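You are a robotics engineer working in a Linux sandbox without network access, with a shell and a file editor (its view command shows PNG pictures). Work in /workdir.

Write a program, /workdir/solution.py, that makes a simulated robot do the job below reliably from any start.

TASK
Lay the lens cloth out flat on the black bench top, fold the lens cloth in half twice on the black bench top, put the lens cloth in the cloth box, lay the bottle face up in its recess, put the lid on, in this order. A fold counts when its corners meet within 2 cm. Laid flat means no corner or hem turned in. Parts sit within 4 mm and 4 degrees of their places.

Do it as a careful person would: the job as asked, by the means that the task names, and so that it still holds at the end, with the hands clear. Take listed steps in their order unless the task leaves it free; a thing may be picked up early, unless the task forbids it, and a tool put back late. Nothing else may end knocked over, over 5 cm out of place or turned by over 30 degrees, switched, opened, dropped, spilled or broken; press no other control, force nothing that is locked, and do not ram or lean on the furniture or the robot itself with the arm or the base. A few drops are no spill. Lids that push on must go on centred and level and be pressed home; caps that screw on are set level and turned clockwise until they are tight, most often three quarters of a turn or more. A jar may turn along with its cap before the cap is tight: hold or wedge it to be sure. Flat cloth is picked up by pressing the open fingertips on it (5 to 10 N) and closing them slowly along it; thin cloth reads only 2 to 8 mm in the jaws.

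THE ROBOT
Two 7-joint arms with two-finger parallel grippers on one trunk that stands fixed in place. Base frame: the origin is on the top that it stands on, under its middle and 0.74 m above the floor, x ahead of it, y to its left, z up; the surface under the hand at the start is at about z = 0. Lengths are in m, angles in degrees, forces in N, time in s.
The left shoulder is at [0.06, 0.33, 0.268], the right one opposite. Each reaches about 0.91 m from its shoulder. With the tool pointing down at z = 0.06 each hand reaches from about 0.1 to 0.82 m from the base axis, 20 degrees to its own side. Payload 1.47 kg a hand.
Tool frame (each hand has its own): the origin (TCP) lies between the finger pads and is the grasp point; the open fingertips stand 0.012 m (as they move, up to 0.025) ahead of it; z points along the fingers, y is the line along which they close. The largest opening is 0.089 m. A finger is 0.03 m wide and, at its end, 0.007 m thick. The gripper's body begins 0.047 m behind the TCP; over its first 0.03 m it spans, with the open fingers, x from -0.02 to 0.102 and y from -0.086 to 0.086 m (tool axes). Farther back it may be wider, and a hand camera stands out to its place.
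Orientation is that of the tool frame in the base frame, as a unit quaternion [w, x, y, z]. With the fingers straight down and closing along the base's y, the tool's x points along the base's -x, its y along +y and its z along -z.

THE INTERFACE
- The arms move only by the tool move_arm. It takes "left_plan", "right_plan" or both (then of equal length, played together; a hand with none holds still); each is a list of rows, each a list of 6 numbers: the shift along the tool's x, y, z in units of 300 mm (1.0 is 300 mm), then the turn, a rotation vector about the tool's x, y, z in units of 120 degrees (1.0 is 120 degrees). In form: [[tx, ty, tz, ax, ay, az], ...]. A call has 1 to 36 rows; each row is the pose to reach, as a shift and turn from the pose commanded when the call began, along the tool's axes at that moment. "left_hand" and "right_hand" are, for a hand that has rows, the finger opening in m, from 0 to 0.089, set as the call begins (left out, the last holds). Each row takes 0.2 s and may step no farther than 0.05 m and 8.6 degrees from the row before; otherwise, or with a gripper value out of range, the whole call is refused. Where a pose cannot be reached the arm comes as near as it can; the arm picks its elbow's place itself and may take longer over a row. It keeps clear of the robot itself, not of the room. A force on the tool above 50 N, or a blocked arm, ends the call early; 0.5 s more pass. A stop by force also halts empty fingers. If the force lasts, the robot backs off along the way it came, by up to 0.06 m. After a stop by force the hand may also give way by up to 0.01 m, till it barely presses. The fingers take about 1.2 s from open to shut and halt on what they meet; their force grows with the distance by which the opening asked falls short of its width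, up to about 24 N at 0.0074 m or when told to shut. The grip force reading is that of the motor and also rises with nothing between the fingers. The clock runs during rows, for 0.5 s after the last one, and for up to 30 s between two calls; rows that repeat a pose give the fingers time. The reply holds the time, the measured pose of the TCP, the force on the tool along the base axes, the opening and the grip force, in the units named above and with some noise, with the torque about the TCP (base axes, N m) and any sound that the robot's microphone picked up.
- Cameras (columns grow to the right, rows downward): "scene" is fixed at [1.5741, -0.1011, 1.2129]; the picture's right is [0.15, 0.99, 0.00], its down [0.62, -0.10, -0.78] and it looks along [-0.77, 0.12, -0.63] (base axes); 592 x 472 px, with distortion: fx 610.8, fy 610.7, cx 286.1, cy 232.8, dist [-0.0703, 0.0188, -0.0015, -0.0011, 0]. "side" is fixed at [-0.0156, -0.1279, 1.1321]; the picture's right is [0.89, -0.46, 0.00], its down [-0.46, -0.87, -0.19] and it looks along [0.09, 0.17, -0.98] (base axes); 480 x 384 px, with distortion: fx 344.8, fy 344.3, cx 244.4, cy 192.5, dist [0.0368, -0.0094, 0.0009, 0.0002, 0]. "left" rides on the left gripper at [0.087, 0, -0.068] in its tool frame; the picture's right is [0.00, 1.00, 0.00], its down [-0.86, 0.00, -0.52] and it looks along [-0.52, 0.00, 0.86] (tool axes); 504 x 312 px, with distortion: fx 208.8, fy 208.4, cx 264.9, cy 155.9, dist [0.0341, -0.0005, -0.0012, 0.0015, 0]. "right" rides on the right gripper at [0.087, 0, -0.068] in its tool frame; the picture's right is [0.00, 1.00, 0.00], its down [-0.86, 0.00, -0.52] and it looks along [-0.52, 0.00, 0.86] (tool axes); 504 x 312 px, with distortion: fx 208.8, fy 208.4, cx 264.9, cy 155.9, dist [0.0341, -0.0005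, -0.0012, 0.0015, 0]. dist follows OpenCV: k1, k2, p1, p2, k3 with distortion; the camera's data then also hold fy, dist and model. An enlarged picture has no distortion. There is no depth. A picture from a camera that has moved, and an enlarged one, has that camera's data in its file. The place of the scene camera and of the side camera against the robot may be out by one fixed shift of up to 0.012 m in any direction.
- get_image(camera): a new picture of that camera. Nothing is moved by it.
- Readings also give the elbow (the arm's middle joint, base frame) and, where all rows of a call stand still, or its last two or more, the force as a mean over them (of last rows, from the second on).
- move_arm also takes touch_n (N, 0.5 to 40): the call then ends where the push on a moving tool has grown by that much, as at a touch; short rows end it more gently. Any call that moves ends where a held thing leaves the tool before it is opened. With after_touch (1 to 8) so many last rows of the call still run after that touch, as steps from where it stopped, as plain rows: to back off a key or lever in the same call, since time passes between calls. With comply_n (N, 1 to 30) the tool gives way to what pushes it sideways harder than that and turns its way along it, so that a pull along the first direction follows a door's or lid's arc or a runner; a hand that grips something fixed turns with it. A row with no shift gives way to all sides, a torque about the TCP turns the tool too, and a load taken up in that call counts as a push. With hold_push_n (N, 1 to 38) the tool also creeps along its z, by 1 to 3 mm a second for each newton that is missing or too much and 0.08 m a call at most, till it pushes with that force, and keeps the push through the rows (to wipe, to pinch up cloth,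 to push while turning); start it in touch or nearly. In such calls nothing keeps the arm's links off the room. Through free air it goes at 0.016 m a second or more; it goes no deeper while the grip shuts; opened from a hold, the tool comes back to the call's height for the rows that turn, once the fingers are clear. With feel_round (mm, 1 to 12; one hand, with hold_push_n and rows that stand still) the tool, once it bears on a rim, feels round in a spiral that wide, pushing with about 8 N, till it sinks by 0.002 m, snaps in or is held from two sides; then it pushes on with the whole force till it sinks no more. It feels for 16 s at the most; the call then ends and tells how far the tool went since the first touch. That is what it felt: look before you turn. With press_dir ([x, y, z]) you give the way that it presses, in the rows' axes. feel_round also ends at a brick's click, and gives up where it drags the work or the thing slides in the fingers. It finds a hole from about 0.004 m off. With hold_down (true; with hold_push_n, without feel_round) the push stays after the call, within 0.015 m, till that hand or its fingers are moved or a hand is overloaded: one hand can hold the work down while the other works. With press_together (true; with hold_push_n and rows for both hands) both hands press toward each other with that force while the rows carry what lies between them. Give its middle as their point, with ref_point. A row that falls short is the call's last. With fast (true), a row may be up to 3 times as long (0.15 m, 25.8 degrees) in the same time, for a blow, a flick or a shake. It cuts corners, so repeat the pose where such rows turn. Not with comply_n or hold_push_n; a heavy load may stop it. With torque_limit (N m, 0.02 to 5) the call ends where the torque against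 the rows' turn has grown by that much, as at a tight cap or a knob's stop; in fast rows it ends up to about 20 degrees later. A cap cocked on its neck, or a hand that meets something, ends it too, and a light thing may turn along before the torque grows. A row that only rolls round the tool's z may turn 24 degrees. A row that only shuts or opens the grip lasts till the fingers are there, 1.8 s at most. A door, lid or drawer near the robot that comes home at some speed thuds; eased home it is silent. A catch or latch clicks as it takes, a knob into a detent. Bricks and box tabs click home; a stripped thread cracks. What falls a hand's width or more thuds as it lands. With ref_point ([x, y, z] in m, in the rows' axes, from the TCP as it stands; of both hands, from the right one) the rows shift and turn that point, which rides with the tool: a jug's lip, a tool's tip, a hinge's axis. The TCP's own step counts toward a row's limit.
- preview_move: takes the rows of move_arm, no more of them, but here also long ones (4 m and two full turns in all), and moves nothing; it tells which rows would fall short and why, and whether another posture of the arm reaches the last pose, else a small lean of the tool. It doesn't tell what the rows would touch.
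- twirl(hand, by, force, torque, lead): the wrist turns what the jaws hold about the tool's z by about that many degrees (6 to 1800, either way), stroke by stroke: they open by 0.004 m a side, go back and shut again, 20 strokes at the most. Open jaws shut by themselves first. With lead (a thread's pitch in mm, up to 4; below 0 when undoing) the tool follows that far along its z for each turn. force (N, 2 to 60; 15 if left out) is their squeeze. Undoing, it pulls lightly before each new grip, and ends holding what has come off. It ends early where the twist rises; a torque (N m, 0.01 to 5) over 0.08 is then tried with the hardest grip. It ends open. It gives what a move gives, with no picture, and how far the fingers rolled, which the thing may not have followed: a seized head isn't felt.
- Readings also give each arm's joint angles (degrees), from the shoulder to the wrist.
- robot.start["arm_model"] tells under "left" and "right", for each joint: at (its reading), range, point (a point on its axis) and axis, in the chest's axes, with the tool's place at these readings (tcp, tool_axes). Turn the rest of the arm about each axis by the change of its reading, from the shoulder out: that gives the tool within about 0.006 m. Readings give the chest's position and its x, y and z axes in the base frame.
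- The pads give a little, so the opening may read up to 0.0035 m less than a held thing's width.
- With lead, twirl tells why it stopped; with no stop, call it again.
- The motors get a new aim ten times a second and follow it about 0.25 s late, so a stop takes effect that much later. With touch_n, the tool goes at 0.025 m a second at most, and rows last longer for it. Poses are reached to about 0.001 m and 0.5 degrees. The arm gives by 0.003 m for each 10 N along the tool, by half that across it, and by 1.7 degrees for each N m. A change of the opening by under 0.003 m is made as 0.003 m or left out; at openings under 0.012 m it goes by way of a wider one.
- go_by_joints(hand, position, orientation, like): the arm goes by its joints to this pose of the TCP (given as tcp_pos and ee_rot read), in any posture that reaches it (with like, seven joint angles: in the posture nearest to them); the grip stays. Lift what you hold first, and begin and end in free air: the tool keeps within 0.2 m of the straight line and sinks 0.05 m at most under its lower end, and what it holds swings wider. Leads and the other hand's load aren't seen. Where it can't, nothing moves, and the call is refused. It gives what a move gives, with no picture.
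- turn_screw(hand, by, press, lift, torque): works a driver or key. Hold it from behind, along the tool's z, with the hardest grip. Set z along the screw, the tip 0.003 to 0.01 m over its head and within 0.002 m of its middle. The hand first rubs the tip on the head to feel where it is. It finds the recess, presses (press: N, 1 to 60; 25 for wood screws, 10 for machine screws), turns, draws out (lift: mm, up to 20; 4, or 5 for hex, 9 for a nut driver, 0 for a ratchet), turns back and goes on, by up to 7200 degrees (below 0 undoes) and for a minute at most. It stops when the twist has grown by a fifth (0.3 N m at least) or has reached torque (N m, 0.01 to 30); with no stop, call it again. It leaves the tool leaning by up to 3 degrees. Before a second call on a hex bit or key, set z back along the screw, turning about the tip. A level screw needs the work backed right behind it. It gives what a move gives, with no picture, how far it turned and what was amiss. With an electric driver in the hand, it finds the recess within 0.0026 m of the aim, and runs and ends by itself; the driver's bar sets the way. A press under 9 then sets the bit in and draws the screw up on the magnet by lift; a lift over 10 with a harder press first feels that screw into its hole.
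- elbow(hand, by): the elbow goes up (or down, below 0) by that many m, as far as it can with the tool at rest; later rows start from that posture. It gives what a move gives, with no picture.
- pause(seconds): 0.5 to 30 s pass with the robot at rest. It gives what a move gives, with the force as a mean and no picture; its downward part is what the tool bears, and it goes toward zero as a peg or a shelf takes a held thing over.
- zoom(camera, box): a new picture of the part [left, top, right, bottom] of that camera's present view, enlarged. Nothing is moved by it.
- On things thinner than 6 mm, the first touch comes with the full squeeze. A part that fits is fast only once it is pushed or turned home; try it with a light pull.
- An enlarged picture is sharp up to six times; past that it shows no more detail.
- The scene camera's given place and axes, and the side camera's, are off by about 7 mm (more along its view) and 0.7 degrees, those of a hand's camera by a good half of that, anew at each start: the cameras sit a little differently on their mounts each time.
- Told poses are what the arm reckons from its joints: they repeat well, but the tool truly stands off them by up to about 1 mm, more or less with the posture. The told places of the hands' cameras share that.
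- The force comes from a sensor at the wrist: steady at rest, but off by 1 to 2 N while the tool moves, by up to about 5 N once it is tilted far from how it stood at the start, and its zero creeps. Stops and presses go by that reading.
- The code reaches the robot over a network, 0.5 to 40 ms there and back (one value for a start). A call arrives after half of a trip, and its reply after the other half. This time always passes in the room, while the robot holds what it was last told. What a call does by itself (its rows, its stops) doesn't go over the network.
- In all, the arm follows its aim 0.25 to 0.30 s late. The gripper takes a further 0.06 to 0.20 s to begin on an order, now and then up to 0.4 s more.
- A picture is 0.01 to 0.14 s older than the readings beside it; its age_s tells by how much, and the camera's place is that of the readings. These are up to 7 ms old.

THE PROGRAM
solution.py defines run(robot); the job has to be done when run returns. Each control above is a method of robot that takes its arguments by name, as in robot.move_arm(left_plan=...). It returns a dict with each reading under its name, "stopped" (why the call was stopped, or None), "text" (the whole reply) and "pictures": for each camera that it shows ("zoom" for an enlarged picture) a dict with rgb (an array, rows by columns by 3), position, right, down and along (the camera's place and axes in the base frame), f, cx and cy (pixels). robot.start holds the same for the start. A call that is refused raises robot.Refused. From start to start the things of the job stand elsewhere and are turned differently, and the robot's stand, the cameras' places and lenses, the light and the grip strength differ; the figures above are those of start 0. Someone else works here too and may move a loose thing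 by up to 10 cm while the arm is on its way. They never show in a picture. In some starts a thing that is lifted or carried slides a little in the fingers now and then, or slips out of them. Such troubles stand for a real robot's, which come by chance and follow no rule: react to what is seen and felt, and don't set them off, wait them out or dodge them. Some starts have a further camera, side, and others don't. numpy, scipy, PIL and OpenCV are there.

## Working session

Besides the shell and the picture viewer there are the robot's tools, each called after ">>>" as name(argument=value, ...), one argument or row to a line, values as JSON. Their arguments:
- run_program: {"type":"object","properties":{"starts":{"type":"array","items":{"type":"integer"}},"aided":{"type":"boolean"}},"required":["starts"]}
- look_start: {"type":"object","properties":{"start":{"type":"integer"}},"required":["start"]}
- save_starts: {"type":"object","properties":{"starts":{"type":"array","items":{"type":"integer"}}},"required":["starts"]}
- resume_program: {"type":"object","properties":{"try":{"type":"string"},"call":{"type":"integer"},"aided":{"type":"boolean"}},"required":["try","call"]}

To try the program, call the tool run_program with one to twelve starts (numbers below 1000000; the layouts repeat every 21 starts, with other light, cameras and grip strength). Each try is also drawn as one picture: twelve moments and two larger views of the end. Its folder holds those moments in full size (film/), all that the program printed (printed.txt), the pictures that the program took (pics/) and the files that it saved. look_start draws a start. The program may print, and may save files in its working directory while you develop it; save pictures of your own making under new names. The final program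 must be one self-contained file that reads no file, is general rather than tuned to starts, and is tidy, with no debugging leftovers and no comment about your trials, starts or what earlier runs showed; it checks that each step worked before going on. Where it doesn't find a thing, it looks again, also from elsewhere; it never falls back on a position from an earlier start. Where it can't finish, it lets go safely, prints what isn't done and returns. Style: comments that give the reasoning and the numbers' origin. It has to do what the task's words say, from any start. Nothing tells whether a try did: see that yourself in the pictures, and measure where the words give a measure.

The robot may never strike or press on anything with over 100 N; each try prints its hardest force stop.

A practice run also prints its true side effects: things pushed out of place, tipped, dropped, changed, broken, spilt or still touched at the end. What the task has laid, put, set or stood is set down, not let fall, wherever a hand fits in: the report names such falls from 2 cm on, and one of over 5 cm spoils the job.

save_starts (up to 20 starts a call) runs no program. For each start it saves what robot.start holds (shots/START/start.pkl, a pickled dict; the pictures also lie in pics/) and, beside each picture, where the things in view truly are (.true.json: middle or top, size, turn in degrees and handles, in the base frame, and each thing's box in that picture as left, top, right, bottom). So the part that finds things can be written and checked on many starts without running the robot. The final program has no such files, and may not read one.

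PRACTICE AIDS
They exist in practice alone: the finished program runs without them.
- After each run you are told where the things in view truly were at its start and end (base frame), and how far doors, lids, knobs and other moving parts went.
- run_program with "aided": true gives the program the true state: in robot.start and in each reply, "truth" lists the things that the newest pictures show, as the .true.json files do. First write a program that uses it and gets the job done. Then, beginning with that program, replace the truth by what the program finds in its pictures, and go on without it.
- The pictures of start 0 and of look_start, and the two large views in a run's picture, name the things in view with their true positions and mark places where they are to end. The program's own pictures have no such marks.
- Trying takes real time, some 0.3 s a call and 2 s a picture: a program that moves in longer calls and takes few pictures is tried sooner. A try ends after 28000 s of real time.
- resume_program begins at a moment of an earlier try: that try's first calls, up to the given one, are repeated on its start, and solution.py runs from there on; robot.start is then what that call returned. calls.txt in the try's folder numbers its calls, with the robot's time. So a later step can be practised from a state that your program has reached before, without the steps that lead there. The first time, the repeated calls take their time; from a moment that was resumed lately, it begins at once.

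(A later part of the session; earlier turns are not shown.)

```bash
cd /workdir; ls src dev; wc -l src/*.py; cat mk.sh; cat src/10_geometry.py src/20_arm.py
```

```text
dev:
base0.py
base1.py
base2.py
common.py
devlog.py
exp.py
exp2.py
exp3.py
exp4.py
exp5.py
exp6.py
f1.py
f2.py
f3.py
f4.py
fake.py
g1.py
k2.py
kin.py
lg.sh
lib6.py
lib7.py
lib8.py
lib9.py
mont.py
off.py
r1.py
r2.py
r3.py
t1.py
t10.py
t11.py
t12.py
t13.py
t14.py
t15.py
t16.py
t17.py
t18.py
t2.py
t3.py
t4.py
t5.py
t6.py
t7.py
t8.py
t9.py
tc.sh
vis0.py

src:
10_geometry.py
20_arm.py
30_sight.py
40_cloth.py
50_rigid.py
60_job.py
70_fold.py
  117 src/10_geometry.py
  374 src/20_arm.py
  295 src/30_sight.py
   66 src/40_cloth.py
  198 src/50_rigid.py
  385 src/60_job.py
  153 src/70_fold.py
 1588 total
#!/bin/bash
cat src/*.py > solution.py
[ -n "$1" ] && cat dev/devlog.py $1 >> solution.py
if [ -n "$2" ]; then python3 - >> solution.py <<P
import pickle,numpy as np
e,c,t=pickle.load(open('runs/$2/err.pkl','rb'))
f=lambda d:{k:np.array(v).tolist() for k,v in d.items()}
print('STATE=',(f(e),f(c),[np.array(x).tolist() for x in t]))
P
fi
python3 -c "import ast;ast.parse(open('solution.py').read())"
import copy
from collections import namedtuple
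from itertools import islice, permutations, product

import cv2
import numpy as np
from scipy.ndimage import gaussian_filter1d, minimum_filter1d
from scipy.optimize import least_squares
from scipy.spatial.transform import Rotation as Rot

HANDS = ("left", "right")
SIDE = {"left": 1, "right": -1}
TIPS_DOWN = 0.026  # how far the ends of the shut fingers stand ahead of the TCP


class Trouble(Exception):
    """A step did not go as meant; the caller looks again and starts it anew."""


class Slip(Trouble):
    """A held thing has left the fingers."""


# ----------------------------------------------------------------- geometry
def unit(v):
    v = np.asarray(v, float)
    return v / max(np.linalg.norm(v), 1e-12)


def dist(a, b):
    return float(np.linalg.norm(np.subtract(a, b)))


def towards(deg):
    return np.array([np.cos(np.radians(deg)), np.sin(np.radians(deg))])


def bearing(v):
    return float(np.degrees(np.arctan2(v[1], v[0])))


def wrap(deg, period=360):
    return (deg + period / 2) % period - period / 2


def left_of(v):
    return np.array([-v[1], v[0]])


def other(hand):
    return "left" if hand == "right" else "right"


def pose(xy, z, yaw=0.0, lean=(0.0, 0.0)):
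    """A hand pose [x, y, z, yaw, lean x, lean y]. The fingers point down, the camera
    (tool +x) stands out towards yaw, and the wrist leans by |lean| degrees along lean.
    Unlike quaternions these numbers can be blended without crossing the wrist's stop."""
    return np.array([xy[0], xy[1], z, yaw, lean[0], lean[1]], float)


def tilts(leans):
    """The rotation that makes an upright hand lean so; for one lean or an array of them."""
    return Rot.from_rotvec(leans @ np.array([[0, 1, 0], [-1, 0, 0]]), degrees=True)


def rotation(q):
    return tilts(q[4:]) * Rot.from_euler("xz", [180, q[3]], degrees=True)


def pose_of(position, rot):
    up = -rot.apply([0, 0, 1])
    lean = unit(up[:2]) * np.degrees(np.arctan2(np.hypot(up[0], up[1]), up[2]))
    upright = tilts(-lean) * rot
    return np.r_[position, bearing(upright.apply([1, 0, 0])), lean]


def tip_pose(xy, z, yaw, lean=(0.0, 0.0)):
    """The pose that puts the ends of the shut fingers there."""
    q = pose(xy, z, yaw, lean)
    q[:3] -= rotation(q).apply([0, 0, TIPS_DOWN])
    return q


def raised(q, z):
    return np.r_[q[:2], z, q[3:]]


def shifted(q, by):
    return np.r_[q[:2] + by, q[2:]]


def moved(q, old, new):
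    """The pose q, taken along with a thing from one frame (x, y, yaw) to another."""
    turn = new[2] - old[2]
    spin = np.c_[towards(turn), towards(turn + 90)]
    return np.r_[new[:2] + spin @ (q[:2] - old[:2]), q[2], q[3] + turn, spin @ q[4:]]


def outside(points, frame, length, width, rounding=0.0):
    """How far points lie outside a rectangle with that frame (x, y, yaw); below 0 inside."""
    local = np.abs((points - frame[:2]) @ np.c_[towards(frame[2]), towards(frame[2] + 90)])
    over = local - np.array([length, width]) / 2 + rounding
    return np.linalg.norm(np.maximum(over, 0), axis=1) + np.minimum(over.max(axis=1), 0) - rounding


def corners_of(frame, length, width):
    along, across = towards(frame[2]) * length / 2, towards(frame[2] + 90) * width / 2
    return frame[:2] + np.array([along + across, -along + across, -along - across, along - across])


def apart(frame, size, other_frame, other_size):
    """How far the edge of one rectangle stays outside another."""
    ring = corners_of(frame, *size[:2])
    edge = np.vstack([np.linspace(ring[i - 1], ring[i], 15) for i in range(4)])
    return outside(edge, other_frame, *other_size[:2]).min()


# --------------------------------------------------------------------- arms
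# The wall stands right behind the bench, whose back edge is at x = -0.18; the robot's
# pole stands on the origin.
WALL_X = -0.17
BENCH_FRONT = 0.515
POLE_RADIUS = 0.04
ARM_GAP = 0.012
# The hand as balls (x, y, z, radius in the tool frame): fingers, linkage, body, wrist, camera.
HAND_BALLS = np.array([[0, 0, 0, .03], [0, .04, -.055, .035], [0, -.04, -.055, .035],
                       [0, 0, -.10, .058], [0, 0, -.17, .048], [0, 0, -.247, .052],
                       [.087, 0, -.068, .028]])
CAMERA = np.array([0.087, 0, -0.068])  # the hand camera in the tool frame, and its right, down, along
CAMERA_AXES = np.array([[0, 1, 0], [-0.857, 0, -0.516], [-0.516, 0, 0.857]])
# How far the upper arm may lean back, in degrees. The first that clears the wall is used.
BACK_LIMITS = (28, 20, 40, 12, 4)
LEANS = np.array([(x, y) for x in range(-42, 43, 3) for y in range(-42, 43, 3) if np.hypot(x, y) <= 42], float)
PARK = {h: pose((0.42, 0.45 * SIDE[h]), 0.26) for h in HANDS}


def touch_height(q, opening):
    """The TCP's height at which the lowest corner of a fingertip meets the bench."""
    corners = [[x, y * (opening / 2 + 0.005), 0.026] for x in (-0.012, 0.012) for y in (-1, 1)]
    return -rotation(q).apply(corners)[:, 2].min()


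def gap_between(a, b):
    """The least gap between two sets of balls."""
    return (np.linalg.norm(a[:, None, :3] - b[None, :, :3], axis=2) - a[:, None, 3] - b[None, :, 3]).min()


class Arm:
    """One arm's kinematics. The controller keeps the arms neither off the wall nor safely
    off each other, so every move is played through on this model first."""

    def __init__(self, hand, model, chest):
        self.hand = hand
        self.at = np.array(model["at"])
        self.limits = np.array(model["range"])
        self.points = np.array(model["point"]) + chest
        self.axes = np.array([unit(a) for a in model["axis"]])
        self.tcp = np.array(model["tcp"]) + chest
        self.tool = np.array(model["tool_axes"]).T
        self.shoulder = self.points[0]
        self.upper = dist(self.points[3], self.points[1])
        self.fore = dist(self.points[4], self.points[3])
        self.hand_length = (self.tcp - self.points[5]) @ self.tool[:, 2]
        self.wrist_offset = dist(self.tcp - self.hand_length * self.tool[:, 2], self.points[5])
        # the elbow joint sits beside the upper arm's axis, by this angle
        self.elbow_skew = np.degrees(np.arctan2(dist(self.points[3], self.points[2]),
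                                                dist(self.points[2], self.points[1])))

    def forward(self, joints):
        turns = Rot.from_rotvec(self.axes * np.radians(joints - self.at)[:, None]).as_matrix()
        rot, shift, points, axes = np.eye(3), np.zeros(3), [], []
        for point, axis, turn in zip(self.points, self.axes, turns):
            points.append(rot @ point + shift)
            axes.append(rot @ axis)
            shift = shift + rot @ (point - turn @ point)
            rot = rot @ turn
        return rot @ self.tcp + shift, rot @ self.tool, np.array(points), np.array(axes)

    def follow(self, joints, q):
        """The joints after a short step to q: the controller takes the least joint motion."""
        goal = rotation(q).as_matrix()
        for _ in range(3):
            tcp, rot, points, axes = self.forward(joints)
            miss = np.r_[q[:3] - tcp, Rot.from_matrix(goal @ rot.T).as_rotvec()]
            jac = np.vstack([np.cross(axes, tcp - points).T, axes.T])
            joints = joints + np.degrees(jac.T @ np.linalg.solve(jac @ jac.T + 1e-5 * np.eye(6), miss))
        return joints

    def posture(self, q):
        """The joints for q with the elbow up and the wrist unwound."""
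        joints = np.array([-SIDE[self.hand] * self.heading(q), -10, 0, 115, 0, 70, 0])
        tcp, rot = self.forward(joints)[:2]
        start, goal = pose_of(tcp, Rot.from_matrix(rot)), np.r_[q[:3], self.yaw_near(q, q[3]), q[4:]]
        start[3] = self.yaw_near(start, start[3])
        for t in np.linspace(0.2, 1, 5):
            joints = self.follow(joints, start + (goal - start) * t)
        return joints

    def balls(self, joints):
        """Column, upper arm, elbow housings, forearm and hand, as balls."""
        tcp, rot, points, axes = self.forward(joints)
        top, elbow, wrist = points[2], points[3], points[4]
        arm = ([np.r_[self.shoulder - [0, 0, z], .07] for z in (0, .08, .16, .24)]
               + [np.r_[self.shoulder + (top - self.shoulder) * t, .06] for t in (.33, .67, 1)]
               + [np.r_[elbow + side * axes[3], .055] for side in (-.06, .06)]
               + [np.r_[elbow + (wrist - elbow) * t, .06] for t in (.2, .4, .6, .8, 1)])
        return np.vstack([arm, np.c_[tcp + HAND_BALLS[:, :3] @ rot.T, HAND_BALLS[:, 3]]])

    def room(self, joints):
        """The arm's gap to the wall and the pole, the hand's to the arm's own column, and the
        wrist's and the camera's to the bench."""
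        balls = self.balls(joints)
        gaps = np.minimum(balls[:, 0] - WALL_X, np.hypot(balls[:, 0], balls[:, 1]) - POLE_RADIUS) - balls[:, 3]
        above = np.hypot(np.maximum(balls[-3:, 0] - BENCH_FRONT, 0), np.maximum(balls[-3:, 2], 0)) - balls[-3:, 3]
        return min(gaps.min(), gap_between(balls[:4], balls[-len(HAND_BALLS):]), above.min())

    def heading(self, xy):
        return bearing(np.asarray(xy)[:2] - self.shoulder[:2])

    def radius(self, xy):
        return dist(np.asarray(xy)[:2], self.shoulder[:2])

    def yaw_near(self, xy, yaw, period=360):
        """The wrist is at mid-range with the camera pointing away from the shoulder."""
        return self.heading(xy) + wrap(yaw - self.heading(xy), period)

    def strain(self, tcp, leans, back_limit=BACK_LIMITS[0]):
        """How far the arm is from an easy posture with each of these leans (0: easy): it must
        be neither stretched, nor folded shut (the elbow's stop is at a span of 0.134), nor
        lean far back, unless it faces sideways, where the wall is not behind it."""
        up = tilts(leans).apply([0, 0, 1])
        flange = tcp + self.hand_length * up - self.shoulder
        out = flange * [1, 1, 0]
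        across = out - np.sum(up * out, axis=1)[:, None] * up
        wrist = flange - self.wrist_offset * across / np.linalg.norm(across, axis=1)[:, None]
        span = np.linalg.norm(wrist, axis=1)
        ahead = np.sum(wrist * out, axis=1) / np.linalg.norm(out, axis=1)
        opening = np.arccos(np.clip((self.upper ** 2 + span ** 2 - self.fore ** 2) / (2 * self.upper * span), -1, 1))
        back = np.degrees(np.arctan2(wrist[:, 2], ahead) + opening) - 90 + self.elbow_skew
        back -= 0.5 * np.maximum(np.abs(np.degrees(np.arctan2(out[:, 1], out[:, 0]))) - 40, 0)
        return (np.maximum(span - (self.upper + self.fore - 0.022), 0) + np.maximum(0.146 - span, 0)
                + np.maximum(back - back_limit, 0) * 0.005)

    def eased(self, q, back_limit=BACK_LIMITS[0]):
        """q with the least further lean, to or from the shoulder, that makes it an easy pose."""
        extra = np.array(sorted(np.arange(-50, 50.5, 0.5), key=abs))
        leans = q[4:] + extra[:, None] * towards(self.heading(q))
        return np.r_[q[:4], leans[np.argmin(self.strain(q[:3], leans, back_limit))]]


class Arms:
    """Checked motion of both arms."""

    def __init__(self, robot):
        self.robot = robot
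        self.now = robot.start
        chest = np.array(robot.start["chest position"])
        self.arm = {h: Arm(h, robot.start["arm_model"][h], chest) for h in HANDS}
        self.things = {}  # {thing: frame} of what the hands must keep clear of
        self.rehearsing = False

    def can(self, action, *args):
        """Whether all moves of that action are free. It is played on the model alone."""
        before = self.now, self.rehearsing
        self.rehearsing = True
        try:
            action(*args)
            return True
        except Trouble:
            return False
        finally:
            self.now, self.rehearsing = before

    def _imagine(self, joints):
        self.now = dict(self.now)
        for h, angles in joints.items():
            tcp, rot = self.arm[h].forward(angles)[:2]
            self.now.update({h + "_tcp_pos": tcp, h + "_joint angles": angles,
                             h + "_ee_rot": np.roll(Rot.from_matrix(rot).as_quat(), 1)})

    def frame(self, hand):
        w, x, y, z = self.now[hand + "_ee_rot"]
        return np.array(self.now[hand + "_tcp_pos"]), Rot.from_quat([x, y, z, w])

    def at(self, hand):
        q = pose_of(*self.frame(hand))
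        q[3] = self.arm[hand].yaw_near(q, q[3])
        return q

    def joints(self, hand):
        return np.array(self.now[hand + "_joint angles"], float)

    def opening(self, hand):
        return self.now[hand + "_gripper_width"]

    def _rows(self, ways, step, turn, back_limit):
        """Poses, one per row, along the straight ways of one or both hands, in step."""
        fine = {h: [self.at(h)] for h in ways}
        for leg in zip(*ways.values()):
            goals = {h: np.r_[q[:3], self.arm[h].yaw_near(q, q[3]), q[4:]] for h, q in zip(ways, leg)}
            starts = {h: fine[h][-1] for h in ways}
            count = max(max(dist(goals[h][:3], starts[h][:3]) / step, dist(goals[h][3:], starts[h][3:]) / turn)
                        for h in ways)
            count = max(1, int(np.ceil(count)))
            for h in ways:
                fine[h] += [starts[h] + (goals[h] - starts[h]) * (i + 1) / count for i in range(count)]
        if back_limit is None:
            return {h: fine[h][1:] for h in ways}
        fine = {h: fine[h][:1] + [self.arm[h].eased(q, back_limit) for q in fine[h][1:]] for h in ways}
        rows = {h: [] for h in ways}
        for i in range(1, len(next(iter(fine.values())))):
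            parts = max(1, int(np.ceil(max(dist(fine[h][i][3:], fine[h][i - 1][3:]) for h in ways) / turn - 1e-6)))
            for h in ways:
                rows[h] += [fine[h][i - 1] + (fine[h][i] - fine[h][i - 1]) * (k + 1) / parts for k in range(parts)]
        return rows

    def gap(self, joints):
        """The gap between the arms with these joints; an arm that is not named stays as it is."""
        return gap_between(*(self.arm[h].balls(joints[h] if h in joints else self.joints(h)) for h in HANDS))

    def room(self, hand, joints):
        """The arm's gap to all that stands about."""
        balls = self.arm[hand].balls(joints)[-len(HAND_BALLS):]
        gaps = [np.hypot(np.maximum(outside(balls[:, :2], frame, *thing.size[:2]), 0),
                         np.maximum(balls[:, 2] - thing.size[2], 0)) - balls[:, 3] for thing, frame in self.things.items()]
        return np.r_[(self.arm[hand].room(joints), *gaps)].min()

    def _objection(self, course):
        """What speaks against this course ({hand: joints} for each moment), or None. A move out
        of a tight place is fine as long as it makes nothing worse."""
        slack = 0 if self.rehearsing else 1  # a rehearsal is stricter, since the arms follow the model only roughly
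        least_gap = min(ARM_GAP + 0.004 * (1 - slack), self.gap({}) - 0.002)
        least_room = {h: min(0.004 * (1 - slack), self.room(h, self.joints(h)) - 0.003) for h in HANDS}
        for joints in course:
            for h, angles in joints.items():
                arm = self.arm[h]
                if (angles < arm.limits[:, 0] - 3 * slack).any() or (angles > arm.limits[:, 1] + 3 * slack).any():
                    return f"the {h} arm cannot reach that way"
                if self.room(h, angles) < least_room[h]:
                    return f"the {h} arm has no room that way"
            if self.gap(joints) < least_gap:
                return "the arms would meet"
        return None

    def _course(self, rows):
        joints = {h: self.joints(h) for h in rows}
        for row in zip(*rows.values()):
            joints = {h: self.arm[h].follow(joints[h], q) for h, q in zip(rows, row)}
            yield joints

    def _play(self, rows, options):
        plans = {}
        for h in rows:
            origin, rot = self.frame(h)
            plans[h + "_plan"] = [[*(rot.inv().apply(q[:3] - origin) / 0.3),
                                   *((rot.inv() * rotation(q)).as_rotvec(degrees=True) / 120)] for q in rows[h]]
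        self.now = self.robot.move_arm(**plans, **options)
        stopped = self.now["stopped"]
        if stopped and "held thing" in stopped:
            raise Slip(stopped)
        if stopped and "as much as was asked" not in stopped:
            raise Trouble(stopped)
        if not stopped and "out of reach" in self.now["text"]:
            for h in rows:
                if dist(self.at(h)[:3], rows[h][-1][:3]) > 0.008:
                    raise Trouble(f"the {h} hand fell short of its goal")
        return bool(stopped)

    def move(self, ways, grip=None, step=0.045, fast=False, exact=False, rest=0, **options):
        """Moves the hands through their waypoints ({hand: pose or list of poses}).
        exact: no lean is added to spare the arm. rest: so many further rows stand still at the
        end. Returns whether a touch that was asked for ended the move."""
        ways = {h: np.atleast_2d(way) for h, way in ways.items()}
        # a row may step 0.05 m and 8.6 degrees, a fast row three times that
        step, turn = (0.10, 20) if fast else (step, 7.5)
        for back_limit in (None,) if exact else BACK_LIMITS:
            rows = self._rows(ways, step, turn, back_limit)
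            course = list(self._course(rows))
            objection = self._objection(course)
            if objection is None:
                break
        else:
            raise Trouble(objection)
        if self.rehearsing:
            self._imagine(course[-1])
            return False
        rows = {h: r + r[-1:] * rest for h, r in rows.items()}
        if fast:
            options["fast"] = True
        if grip is not None:
            options.update({h + "_hand": grip for h in ways})
        for first in range(0, len(next(iter(rows.values()))), 36):
            if self._play({h: r[first:first + 36] for h, r in rows.items()}, options):
                return True
        return False

    def grip(self, hands, opening, **options):
        self.move({h: self.at(h) for h in hands}, grip=opening, exact=True, **options)

    def rise(self, hands, z, **options):
        if any(self.at(h)[2] < z - 0.003 for h in hands):
            self.move({h: raised(self.at(h), max(z, self.at(h)[2])) for h in hands}, **options)

    def hop(self, hand, q):
        """Takes a free hand to q by its joints. That swings it round its shoulder, and undoes the
        drift of elbow and wrist that straight moves bring. If the direct way is barred, it goes by
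        way of a pose farther out."""
        self.rise([hand], 0.10, fast=True)
        arm, goal = self.arm[hand], self.arm[hand].posture(q)
        detours = [pose(arm.shoulder[:2] + 0.36 * towards(heading), z, heading)
                   for heading in sorted((-65, -35, 0, 35, 65), key=lambda h: abs(h - arm.heading(q))) for z in (0.16, 0.3)]
        objection, refusals = None, 0
        for way in [[]] + [[detour] for detour in detours]:
            stops = [self.joints(hand)] + [arm.posture(via) for via in way] + [goal]
            course = np.vstack([np.linspace(a, b, 2 + int(np.abs(b - a).max() / 8))[1:] for a, b in zip(stops, stops[1:])])
            if min(arm.forward(joints)[0][2] for joints in course) < min(q[2], 0.10) - 0.015:
                continue
            objection = self._objection({hand: joints} for joints in course)
            if objection is None:
                objection = self._by_joints(hand, way + [q], stops[1:])
                if objection is None:
                    return
                refusals += 1
                if refusals == 2:
                    break
        raise Trouble(objection or f"the {hand} hand would sweep the bench")

    def _by_joints(self, hand, way, postures):
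        """Returns the controller's objection, if it has one."""
        if self.rehearsing:
            return self._imagine({hand: postures[-1]})
        for q, joints in zip(way, postures):
            x, y, z, w = rotation(q).as_quat()
            try:
                self.now = self.robot.go_by_joints(hand=hand, position=list(q[:3]), orientation=[w, x, y, z], like=list(joints))
            except self.robot.Refused as refusal:
                return str(refusal)
            if self.now["stopped"]:
                raise Trouble(self.now["stopped"])
        return None

    def elbow_up(self, hand):
        """Where the upper arm has drifted back towards the wall, brings it upright with the hand at rest."""
        if self.joints(hand)[1] > -20:
            return
        if self.rehearsing:
            self._imagine({hand: self.arm[hand].posture(self.at(hand))})
        else:
            self.now = self.robot.elbow(hand=hand, by=0.1)

    def park(self, *hands):
        for hand in hands:
            if dist(self.at(hand)[:3], PARK[hand][:3]) > 0.02:
                self.hop(hand, PARK[hand])

    def suits(self, hand, q):
        """Whether that pose is easy for the arm and leaves it room."""
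        arm = self.arm[hand]
        if arm.strain(q[:3], q[None, 4:])[0] > 0 or abs(wrap(q[3] - arm.heading(q))) > 150:
            return False
        joints = arm.posture(q)
        return self.room(hand, joints) > 0.008 and self.gap({hand: joints}) > ARM_GAP + 0.008

    def _cheapest(self, hand, poses, costs):
        easy = np.flatnonzero(self.arm[hand].strain(poses[:, :3], poses[:, 4:]) == 0)
        for i in easy[np.argsort(costs[easy])][:300]:
            if self.suits(hand, poses[i]):
                return poses[i]
        raise Trouble(f"the {hand} hand has no room at {np.round(poses[:, :2].mean(axis=0), 2)}")

    def grasp_pose(self, hand, xy, z, yaw):
        """A pose for closing the fingers there. If the hand has to lean, it does so mainly about
        the line of closing, so that both fingertips stay at one height."""
        poses = np.array([pose(xy, z, self.arm[hand].yaw_near(xy, yaw), lean) for lean in LEANS])
        return self._cheapest(hand, poses, np.hypot(LEANS @ towards(yaw), 4 * LEANS @ towards(yaw + 90)))

    def view_pose(self, hand, xy, height, yaws):
        """A pose whose camera, at that height, looks steeply down at xy. The fingers fill the
        picture's lower part, so xy is put 9 degrees above its middle: 22 off the tool's axis."""
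        poses, costs = [], []
        leans = LEANS[(LEANS % 6 == 0).all(axis=1)]
        for rank, yaw in enumerate(yaws):
            rots = tilts(leans) * rotation(pose(xy, 0, yaw))
            rays = rots.apply([-np.sin(np.radians(22)), 0, np.cos(np.radians(22))])
            tcps = np.r_[xy, 0] + rays * height / rays[:, 2:] - rots.apply(CAMERA)
            slant = np.degrees(np.arccos(-rays[:, 2]))
            poses.append(np.c_[tcps, np.full(len(leans), yaw), leans][slant < 55])
            costs.append((slant + 0.7 * np.linalg.norm(leans, axis=1) + 4 * rank)[slant < 55])
        return self._cheapest(hand, np.vstack(poses), np.concatenate(costs))
```

```bash
cd /workdir; cat src/30_sight.py
```

```text
# -------------------------------------------------------------------- sight
# The colour tests compare channels with each other, so they hold in any light.
def is_yellow(r, g, b):
    return (np.minimum(r, g) - b > 0.3 * np.maximum(r, g) + 6) & (g > 0.68 * r) & (g < 1.25 * r)


def is_blue(r, g, b):
    return (b - r > 0.24 * b + 5) & (b > 1.02 * g) & (g > r)


def is_green(r, g, b):
    return (g - r > 0.14 * g + 6) & (g > 1.03 * b)


class View:
    """An undistorted picture and the place it was taken from."""

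    def __init__(self, picture, cast=1.0):
        self.rgb = cv2.GaussianBlur((picture["rgb"] / cast).astype(np.float32), (0, 0), 0.8)
        self.position = np.array(picture["position"])
        self.axes = np.array([picture["right"], picture["down"], picture["along"]])
        self.f, self.middle = picture["f"], np.array([picture["cx"], picture["cy"]])
        # where a thing's outline is not its own: along the frame, and at the fingers
        self.blind = np.ones(self.rgb.shape[:2], np.uint8)
        self.blind[3:-3, 3:-3] = 0

    def remounted(self, error):
        """This view with the camera shifted and turned (m, rad, along its own axes)."""
        view = copy.copy(self)
        view.position = self.position + error[:3] @ self.axes
        view.axes = Rot.from_rotvec(error[3:]).as_matrix().T @ self.axes
        return view

    def pixels(self, points):
        rays = (np.asarray(points) - self.position) @ self.axes.T
        return self.middle + self.f * rays[..., :2] / np.maximum(rays[..., 2:], 1e-3)

    def on_plane(self, pixels, z):
        rays = np.c_[(pixels - self.middle) / self.f, np.ones(len(pixels))] @ self.axes
        return self.position[:2] + rays[:, :2] * (z - self.position[2]) / np.minimum(rays[:, 2:], -0.05)

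    def colours(self, pixels):
        pixels = pixels.astype(np.float32)
        return cv2.remap(self.rgb, pixels[..., 0], pixels[..., 1], cv2.INTER_LINEAR, borderMode=cv2.BORDER_REPLICATE)

    def sample(self, frame, along, across, z):
        """The colours, as (r, g, b), on a grid of points given in a thing's frame."""
        u, v = np.meshgrid(along, across, indexing="ij")
        xy = frame[:2] + u[..., None] * towards(frame[2]) + v[..., None] * towards(frame[2] + 90)
        return np.moveaxis(self.colours(self.pixels(np.dstack([xy, np.full(u.shape, z)]))), 2, 0)

    def patches(self, colour, z, least):
        """The patches of that colour with at least that area at the height z, largest first, as
        (area, outline in pixels, which of these pixels are truly the patch's edge)."""
        mask = colour(*np.moveaxis(self.rgb, 2, 0)).astype(np.uint8)
        found = []
        for contour in cv2.findContours(mask, cv2.RETR_EXTERNAL, cv2.CHAIN_APPROX_NONE)[0]:
            edge = contour[:, 0]
            area = cv2.contourArea(self.on_plane(edge, z).astype(np.float32))
            if area >= least and len(edge) >= 12:
                found.append((area, self._sharpened(edge), self.blind[edge[:, 1], edge[:, 0]] == 0))
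        return sorted(found, key=lambda patch: -patch[0])

    def _sharpened(self, edge):
        """Moves each pixel of an outline across it, to where the colour changes fastest."""
        normals = (np.roll(edge, -3, axis=0) - np.roll(edge, 3, axis=0))[:, ::-1] * [1, -1]
        normals = normals / np.maximum(np.linalg.norm(normals, axis=1, keepdims=True), 1)
        steps = np.arange(-3, 3.1, 0.5)
        profiles = self.colours(edge[:, None] + steps[:, None] * normals[:, None])
        weights = np.sum(np.diff(profiles, axis=1) ** 2, axis=2) ** 2 + 1e-6
        return edge + normals * (weights @ (steps[1:] - 0.25) / weights.sum(axis=1))[:, None]


Sight = namedtuple("Sight", "frame lift edge")


class Thing:
    """A rigid thing. It is found by a coloured part that is an upright rectangular block.
    A frame is (x, y, yaw), with yaw along the length."""
    name = colour = length = width = bottom = top = None
    size = None      # length, width and height of the whole thing
    rounding = 0.0
    seat = (0.0, 0, 0.0)
    close_up = 0.35  # the camera's height for a measurement

    def misses(self, view, edge, frame, lift=0.0):
        """By how much the rays through these edge pixels miss the block's outline."""
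        return np.min([outside(view.on_plane(edge, z + lift), frame, self.length, self.width, self.rounding)
                       for z in np.linspace(self.bottom, self.top, 3)], axis=0)

    def _fit(self, view, edge, lift):
        """Fits x, y, yaw and lift; the lift shows in how large the block looks."""
        middle, _, yaw = cv2.minAreaRect(view.on_plane(edge, self.top + lift).astype(np.float32))
        bounds = [-np.inf] * 3 + [-0.025], [np.inf] * 3 + [0.085]
        fits = []
        for turn in (0, 90):
            x = np.r_[middle, yaw + turn, lift]
            for scale in (0.05 * self.width, 0.015 * self.width):
                fit = least_squares(lambda x: np.r_[self.misses(view, edge, x[:3], x[3]), 0.04 * (x[3] - lift)], x,
                                    loss="cauchy", f_scale=scale, x_scale=[0.001, 0.001, 0.5, 0.002], bounds=bounds)
                x = fit.x
            fits.append(fit)
        return min(fits, key=lambda f: f.cost)

    def spot(self, view, lift=0.0):
        """A sight of the thing, or None if the view does not show it. It is expected to stand
        that much above the bench."""
        full = self.length * self.width
        for area, edge, true in view.patches(self.colour, self.top + lift, 0.35 * full):
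            # a block's outline is convex: dents in it come from glare, or from things in front
            hull = cv2.convexHull(edge.astype(np.float32))
            true = true & [cv2.pointPolygonTest(hull, tuple(pixel), True) < 3 for pixel in edge]
            if area < 2 * full and true.mean() > 0.3:
                edge = edge[true][::1 + true.sum() // 300]
                fit = self._fit(view, edge, lift)
                if np.mean(np.abs(fit.fun) < 0.04 * self.width + 0.002) > 0.65:
                    frame = self.recognise(view, fit.x[:3], fit.x[3])
                    if frame is not None:
                        return Sight(frame, fit.x[3], edge)
        return None

    def recognise(self, view, block, lift):
        """The thing's frame, given its block's, or None if that block is something else."""
        raise NotImplementedError


# The kit's sizes are as measured on it.
class Box(Thing):
    """Its yaw points from the bottle's end, which holds dark foam, to the cloth's end."""
    name, colour = "box", staticmethod(is_blue)
    length, width, bottom, top, rounding = 0.28, 0.21, 0.0, 0.05, 0.005
    size = (0.28, 0.21, 0.05)

    def recognise(self, view, block, lift):
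        for frame in (block, block + [0, 0, 180]):
            r, g, b = view.sample(frame, np.linspace(-0.11, -0.08, 5), [-0.08, -0.07, 0.07, 0.08], 0.02)
            if np.mean(~is_blue(r, g, b) & ~is_yellow(r, g, b)) > 0.5:
                return np.r_[frame[:2], wrap(frame[2])]
        return None


class Lid(Thing):
    """A plate on a low lip, with a dark knob in its middle."""
    name, colour = "lid", staticmethod(is_blue)
    length, width, bottom, top = 0.284, 0.214, 0.008, 0.012
    size = (0.284, 0.214, 0.012)
    # It is held by the knob: that is so thick, the fingertips stay so high, and the hand may be so turned.
    thickness, tips_at, turns = 0.034, 0.015, (0, 90, 180, 270)
    # Its seat: so far along the box, so turned against it, and so high (the box's height less the lip).
    seat = (0.0, 0, 0.042)
    seated_within = 0.002  # with one side of its lip on the box's rim it stands 4 mm high
    spare_in_box = 0.02

    def recognise(self, view, block, lift):
        knob = is_blue(*view.sample(block, [-0.004, 0.004], [-0.004, 0.004], 0.034 + lift))
        plate = is_blue(*view.sample(block, [-0.1, -0.08, 0.08, 0.1], [-0.07, 0.07], self.top + lift))
        return block if knob.mean() < 0.5 and plate.mean() > 0.7 else None


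class Bottle(Thing):
    """Found by its green label. Its yaw points to the cap."""
    name, colour = "bottle", staticmethod(is_green)
    length, width, bottom, top = 0.050, 0.022, 0.028, 0.028
    size = (0.108, 0.034, 0.028)
    thickness, tips_at, turns = 0.034, 0.008, (0, 180)
    seat = (-0.100, 90, 0.004)
    seated_within = 0.004  # with one end on the foam it stands 7 mm high
    spare_in_box = 0.007   # the box's walls leave the fingers no more
    close_up = 0.24
    label_offset = 0.016  # from the label's middle to the bottle's

    def recognise(self, view, block, lift):
        z = self.top + lift
        rim = view.sample(block, [-0.031, 0.031], [-0.006, 0.006], z)
        if np.median(rim[0]) < 1.3 * view.sample(block, [-0.022, 0.022], [-0.009, 0.009], z)[0].mean():
            return None  # no white body round it

        def cap_ahead(frame):
            # The label reads towards the cap, and its lower line is the longer one. Also the
            # cap is darker than the bench.
            ends = np.r_[np.linspace(-0.02, -0.013, 8), np.linspace(0.013, 0.02, 8)]
            line = view.sample(frame, ends, np.linspace(-0.006, -0.002, 5), z)[0].mean()
            cap = view.sample(frame, np.linspace(0.048, 0.064, 5), np.linspace(-0.008, 0.008, 5), 0.02 + lift).mean()
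            return np.log(line + 1) - 0.3 * np.log(cap + 1)

        frame = max((block, block + [0, 0, 180]), key=cap_ahead)
        return np.r_[frame[:2] + self.label_offset * towards(frame[2]), wrap(frame[2])]


BOX, LID, BOTTLE = Box(), Lid(), Bottle()
# Where the hands look when they search; each view shows some 0.3 m round its place.
SEARCH = {"left": [(0.3, 0.36), (0.3, 0.05), (0.25, 0.58), (0.15, 0.1)],
          "right": [(0.3, -0.36), (0.17, -0.13), (0.17, -0.54), (0.35, 0.0)]}


class Eyes:
    """Takes pictures with the hands' cameras and corrects for how these truly sit."""

    def __init__(self, arms):
        self.arms = arms
        self.lens = {h: arms.robot.get_image(camera=h)["pictures"][h] for h in HANDS}
        self.cast = {h: self._cast(self.lens[h]["rgb"]) for h in HANDS}
        self.error = {h: np.zeros(6) for h in HANDS}

    @staticmethod
    def _cast(rgb):
        """The camera's colour cast, from the bench top, which is the commonest dark grey."""
        pixels = rgb.reshape(-1, 3).astype(float)
        light = pixels.max(axis=1)
        grey = np.median(pixels[(light > 35) & (light < 130) & (np.ptp(pixels, axis=1) < 0.25 * light)], axis=0)
        return grey / grey.mean() * [1.015, 1, 0.985]  # the bench itself is slightly bluish

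    def snap(self, hand, point=None, radius=None):
        """A picture, enlarged to the ball of that radius round the point if one is given."""
        lens = self.lens[hand]
        size = np.array(lens["rgb"].shape[1::-1])
        tcp, rot = self.arms.frame(hand)
        box = np.r_[0, 0, size]
        if point is not None:
            ray = CAMERA_AXES @ (rot.inv().apply(point - tcp) - CAMERA)
            middle = np.clip([lens["cx"], lens["cy"]] + lens["f"] * ray[:2] / ray[2], 0, size)
            half = max(lens["f"] * radius / ray[2], 20)
            box = np.r_[np.maximum(middle - half, 0), np.minimum(middle + half, size)]
        picture = self.arms.robot.zoom(camera=hand, box=[int(v) for v in box])["pictures"]["zoom"]
        view = View(picture, self.cast[hand]).remounted(self.error[hand])
        gap = self.arms.opening(hand) / 2
        tip = 0.028 - 0.28 * gap  # the fingers draw back as they open
        for side in (-1, 1):
            corners = [[x, side * (gap + y), z] for x in (-0.019, 0.019)
                       for y, z in ((-0.004, tip), (0.012, tip), (-0.004, -0.04), (0.04, -0.04))]
            hull = cv2.convexHull(view.pixels(tcp + rot.apply(corners)).astype(np.int32))
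            cv2.fillConvexPoly(view.blind, hull, 1)
        return view

    def look(self, hand, xy, height, radius, *yaws):
        """Brings the hand's camera over xy, with one of these yaws if any are given, and takes a picture."""
        arms = self.arms
        q = arms.view_pose(hand, xy, height, yaws or arms.arm[hand].heading(xy) + np.array([0, -45, 45, -90, 90]))
        if dist(arms.at(hand), q) > 0.01:
            arms.hop(hand, q)
        if arms.opening(hand) < 0.085:
            arms.grip([hand], 0.089)
        return None if arms.rehearsing else self.snap(hand, np.r_[xy, 0], radius)

    def find(self, hand, thing, guess=None, lift=0.0):
        """A sight of the thing from close by. Where it is not at the guess, the hand looks over
        its part of the bench from several places."""
        for place in [None] + SEARCH[hand]:
            try:
                if place is not None:
                    seen = thing.spot(self.look(hand, np.array(place), 0.42, 0.3))
                    guess, lift = (None, 0.0) if seen is None else seen[:2]
                for _ in range(3 if guess is not None else 0):
                    # Turned sideways the hand can look straight down, so that the box does not show under its lid.
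                    yaws = self.arms.arm[hand].heading(guess) + np.array([-90, 90]) if lift > 0.03 else []
                    seen = thing.spot(self.look(hand, guess[:2], thing.close_up + lift, 0.55 * thing.length + 0.06, *yaws), lift)
                    if seen is None:
                        break
                    if dist(seen.frame[:2], guess[:2]) < 0.03:
                        return seen
                    guess, lift = seen[:2]
            except Trouble as trouble:
                print(f"looking for the {thing.name}: {trouble}")
        raise Trouble(f"the {thing.name} is not to be seen")

    def calibrate(self, hand, thing, frame):
        """Each camera sits some 4 mm and half a degree off its told place. A thing of known size,
        seen from three sides, shows by how much: only the true mount makes the views agree."""
        heading = np.clip(self.arms.arm[hand].heading(frame), -30, 30)
        self.error[hand] = np.zeros(6)
        sights = []
        for turn, height in ((-75, 0.35), (0, 0.30), (75, 0.35)):
            view = self.look(hand, frame[:2], height, 0.21, heading + turn)
            seen = thing.spot(view)
            if seen is None:
                raise Trouble(f"the {thing.name} was not seen from all sides")
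            sights.append((view, seen.edge))

        def misses(x):
            return np.concatenate([thing.misses(view.remounted(x[:6]), edge, x[6:]) for view, edge in sights])

        def costs(x, scale):
            # stray pixels saturate; all edges together count as 30 readings good to 0.5 mm
            edges = scale * np.arctan(misses(x) / scale)
            return np.r_[edges / 0.0005 * np.sqrt(30 / len(edges)), x[:3] / [0.004, 0.004, 0.008], x[3:6] / np.radians(0.4)]

        x = np.r_[np.zeros(6), frame]
        for scale in (0.015, 0.004, 0.001):
            x = least_squares(costs, x, args=(scale,), x_scale=[.001] * 3 + [.003] * 3 + [.001, .001, .5]).x
        if np.mean(np.abs(misses(x)) < 0.002) < 0.8:
            raise Trouble(f"the views of the {thing.name} disagree")
        self.error[hand] = x[:6]
        return x[6:]
```

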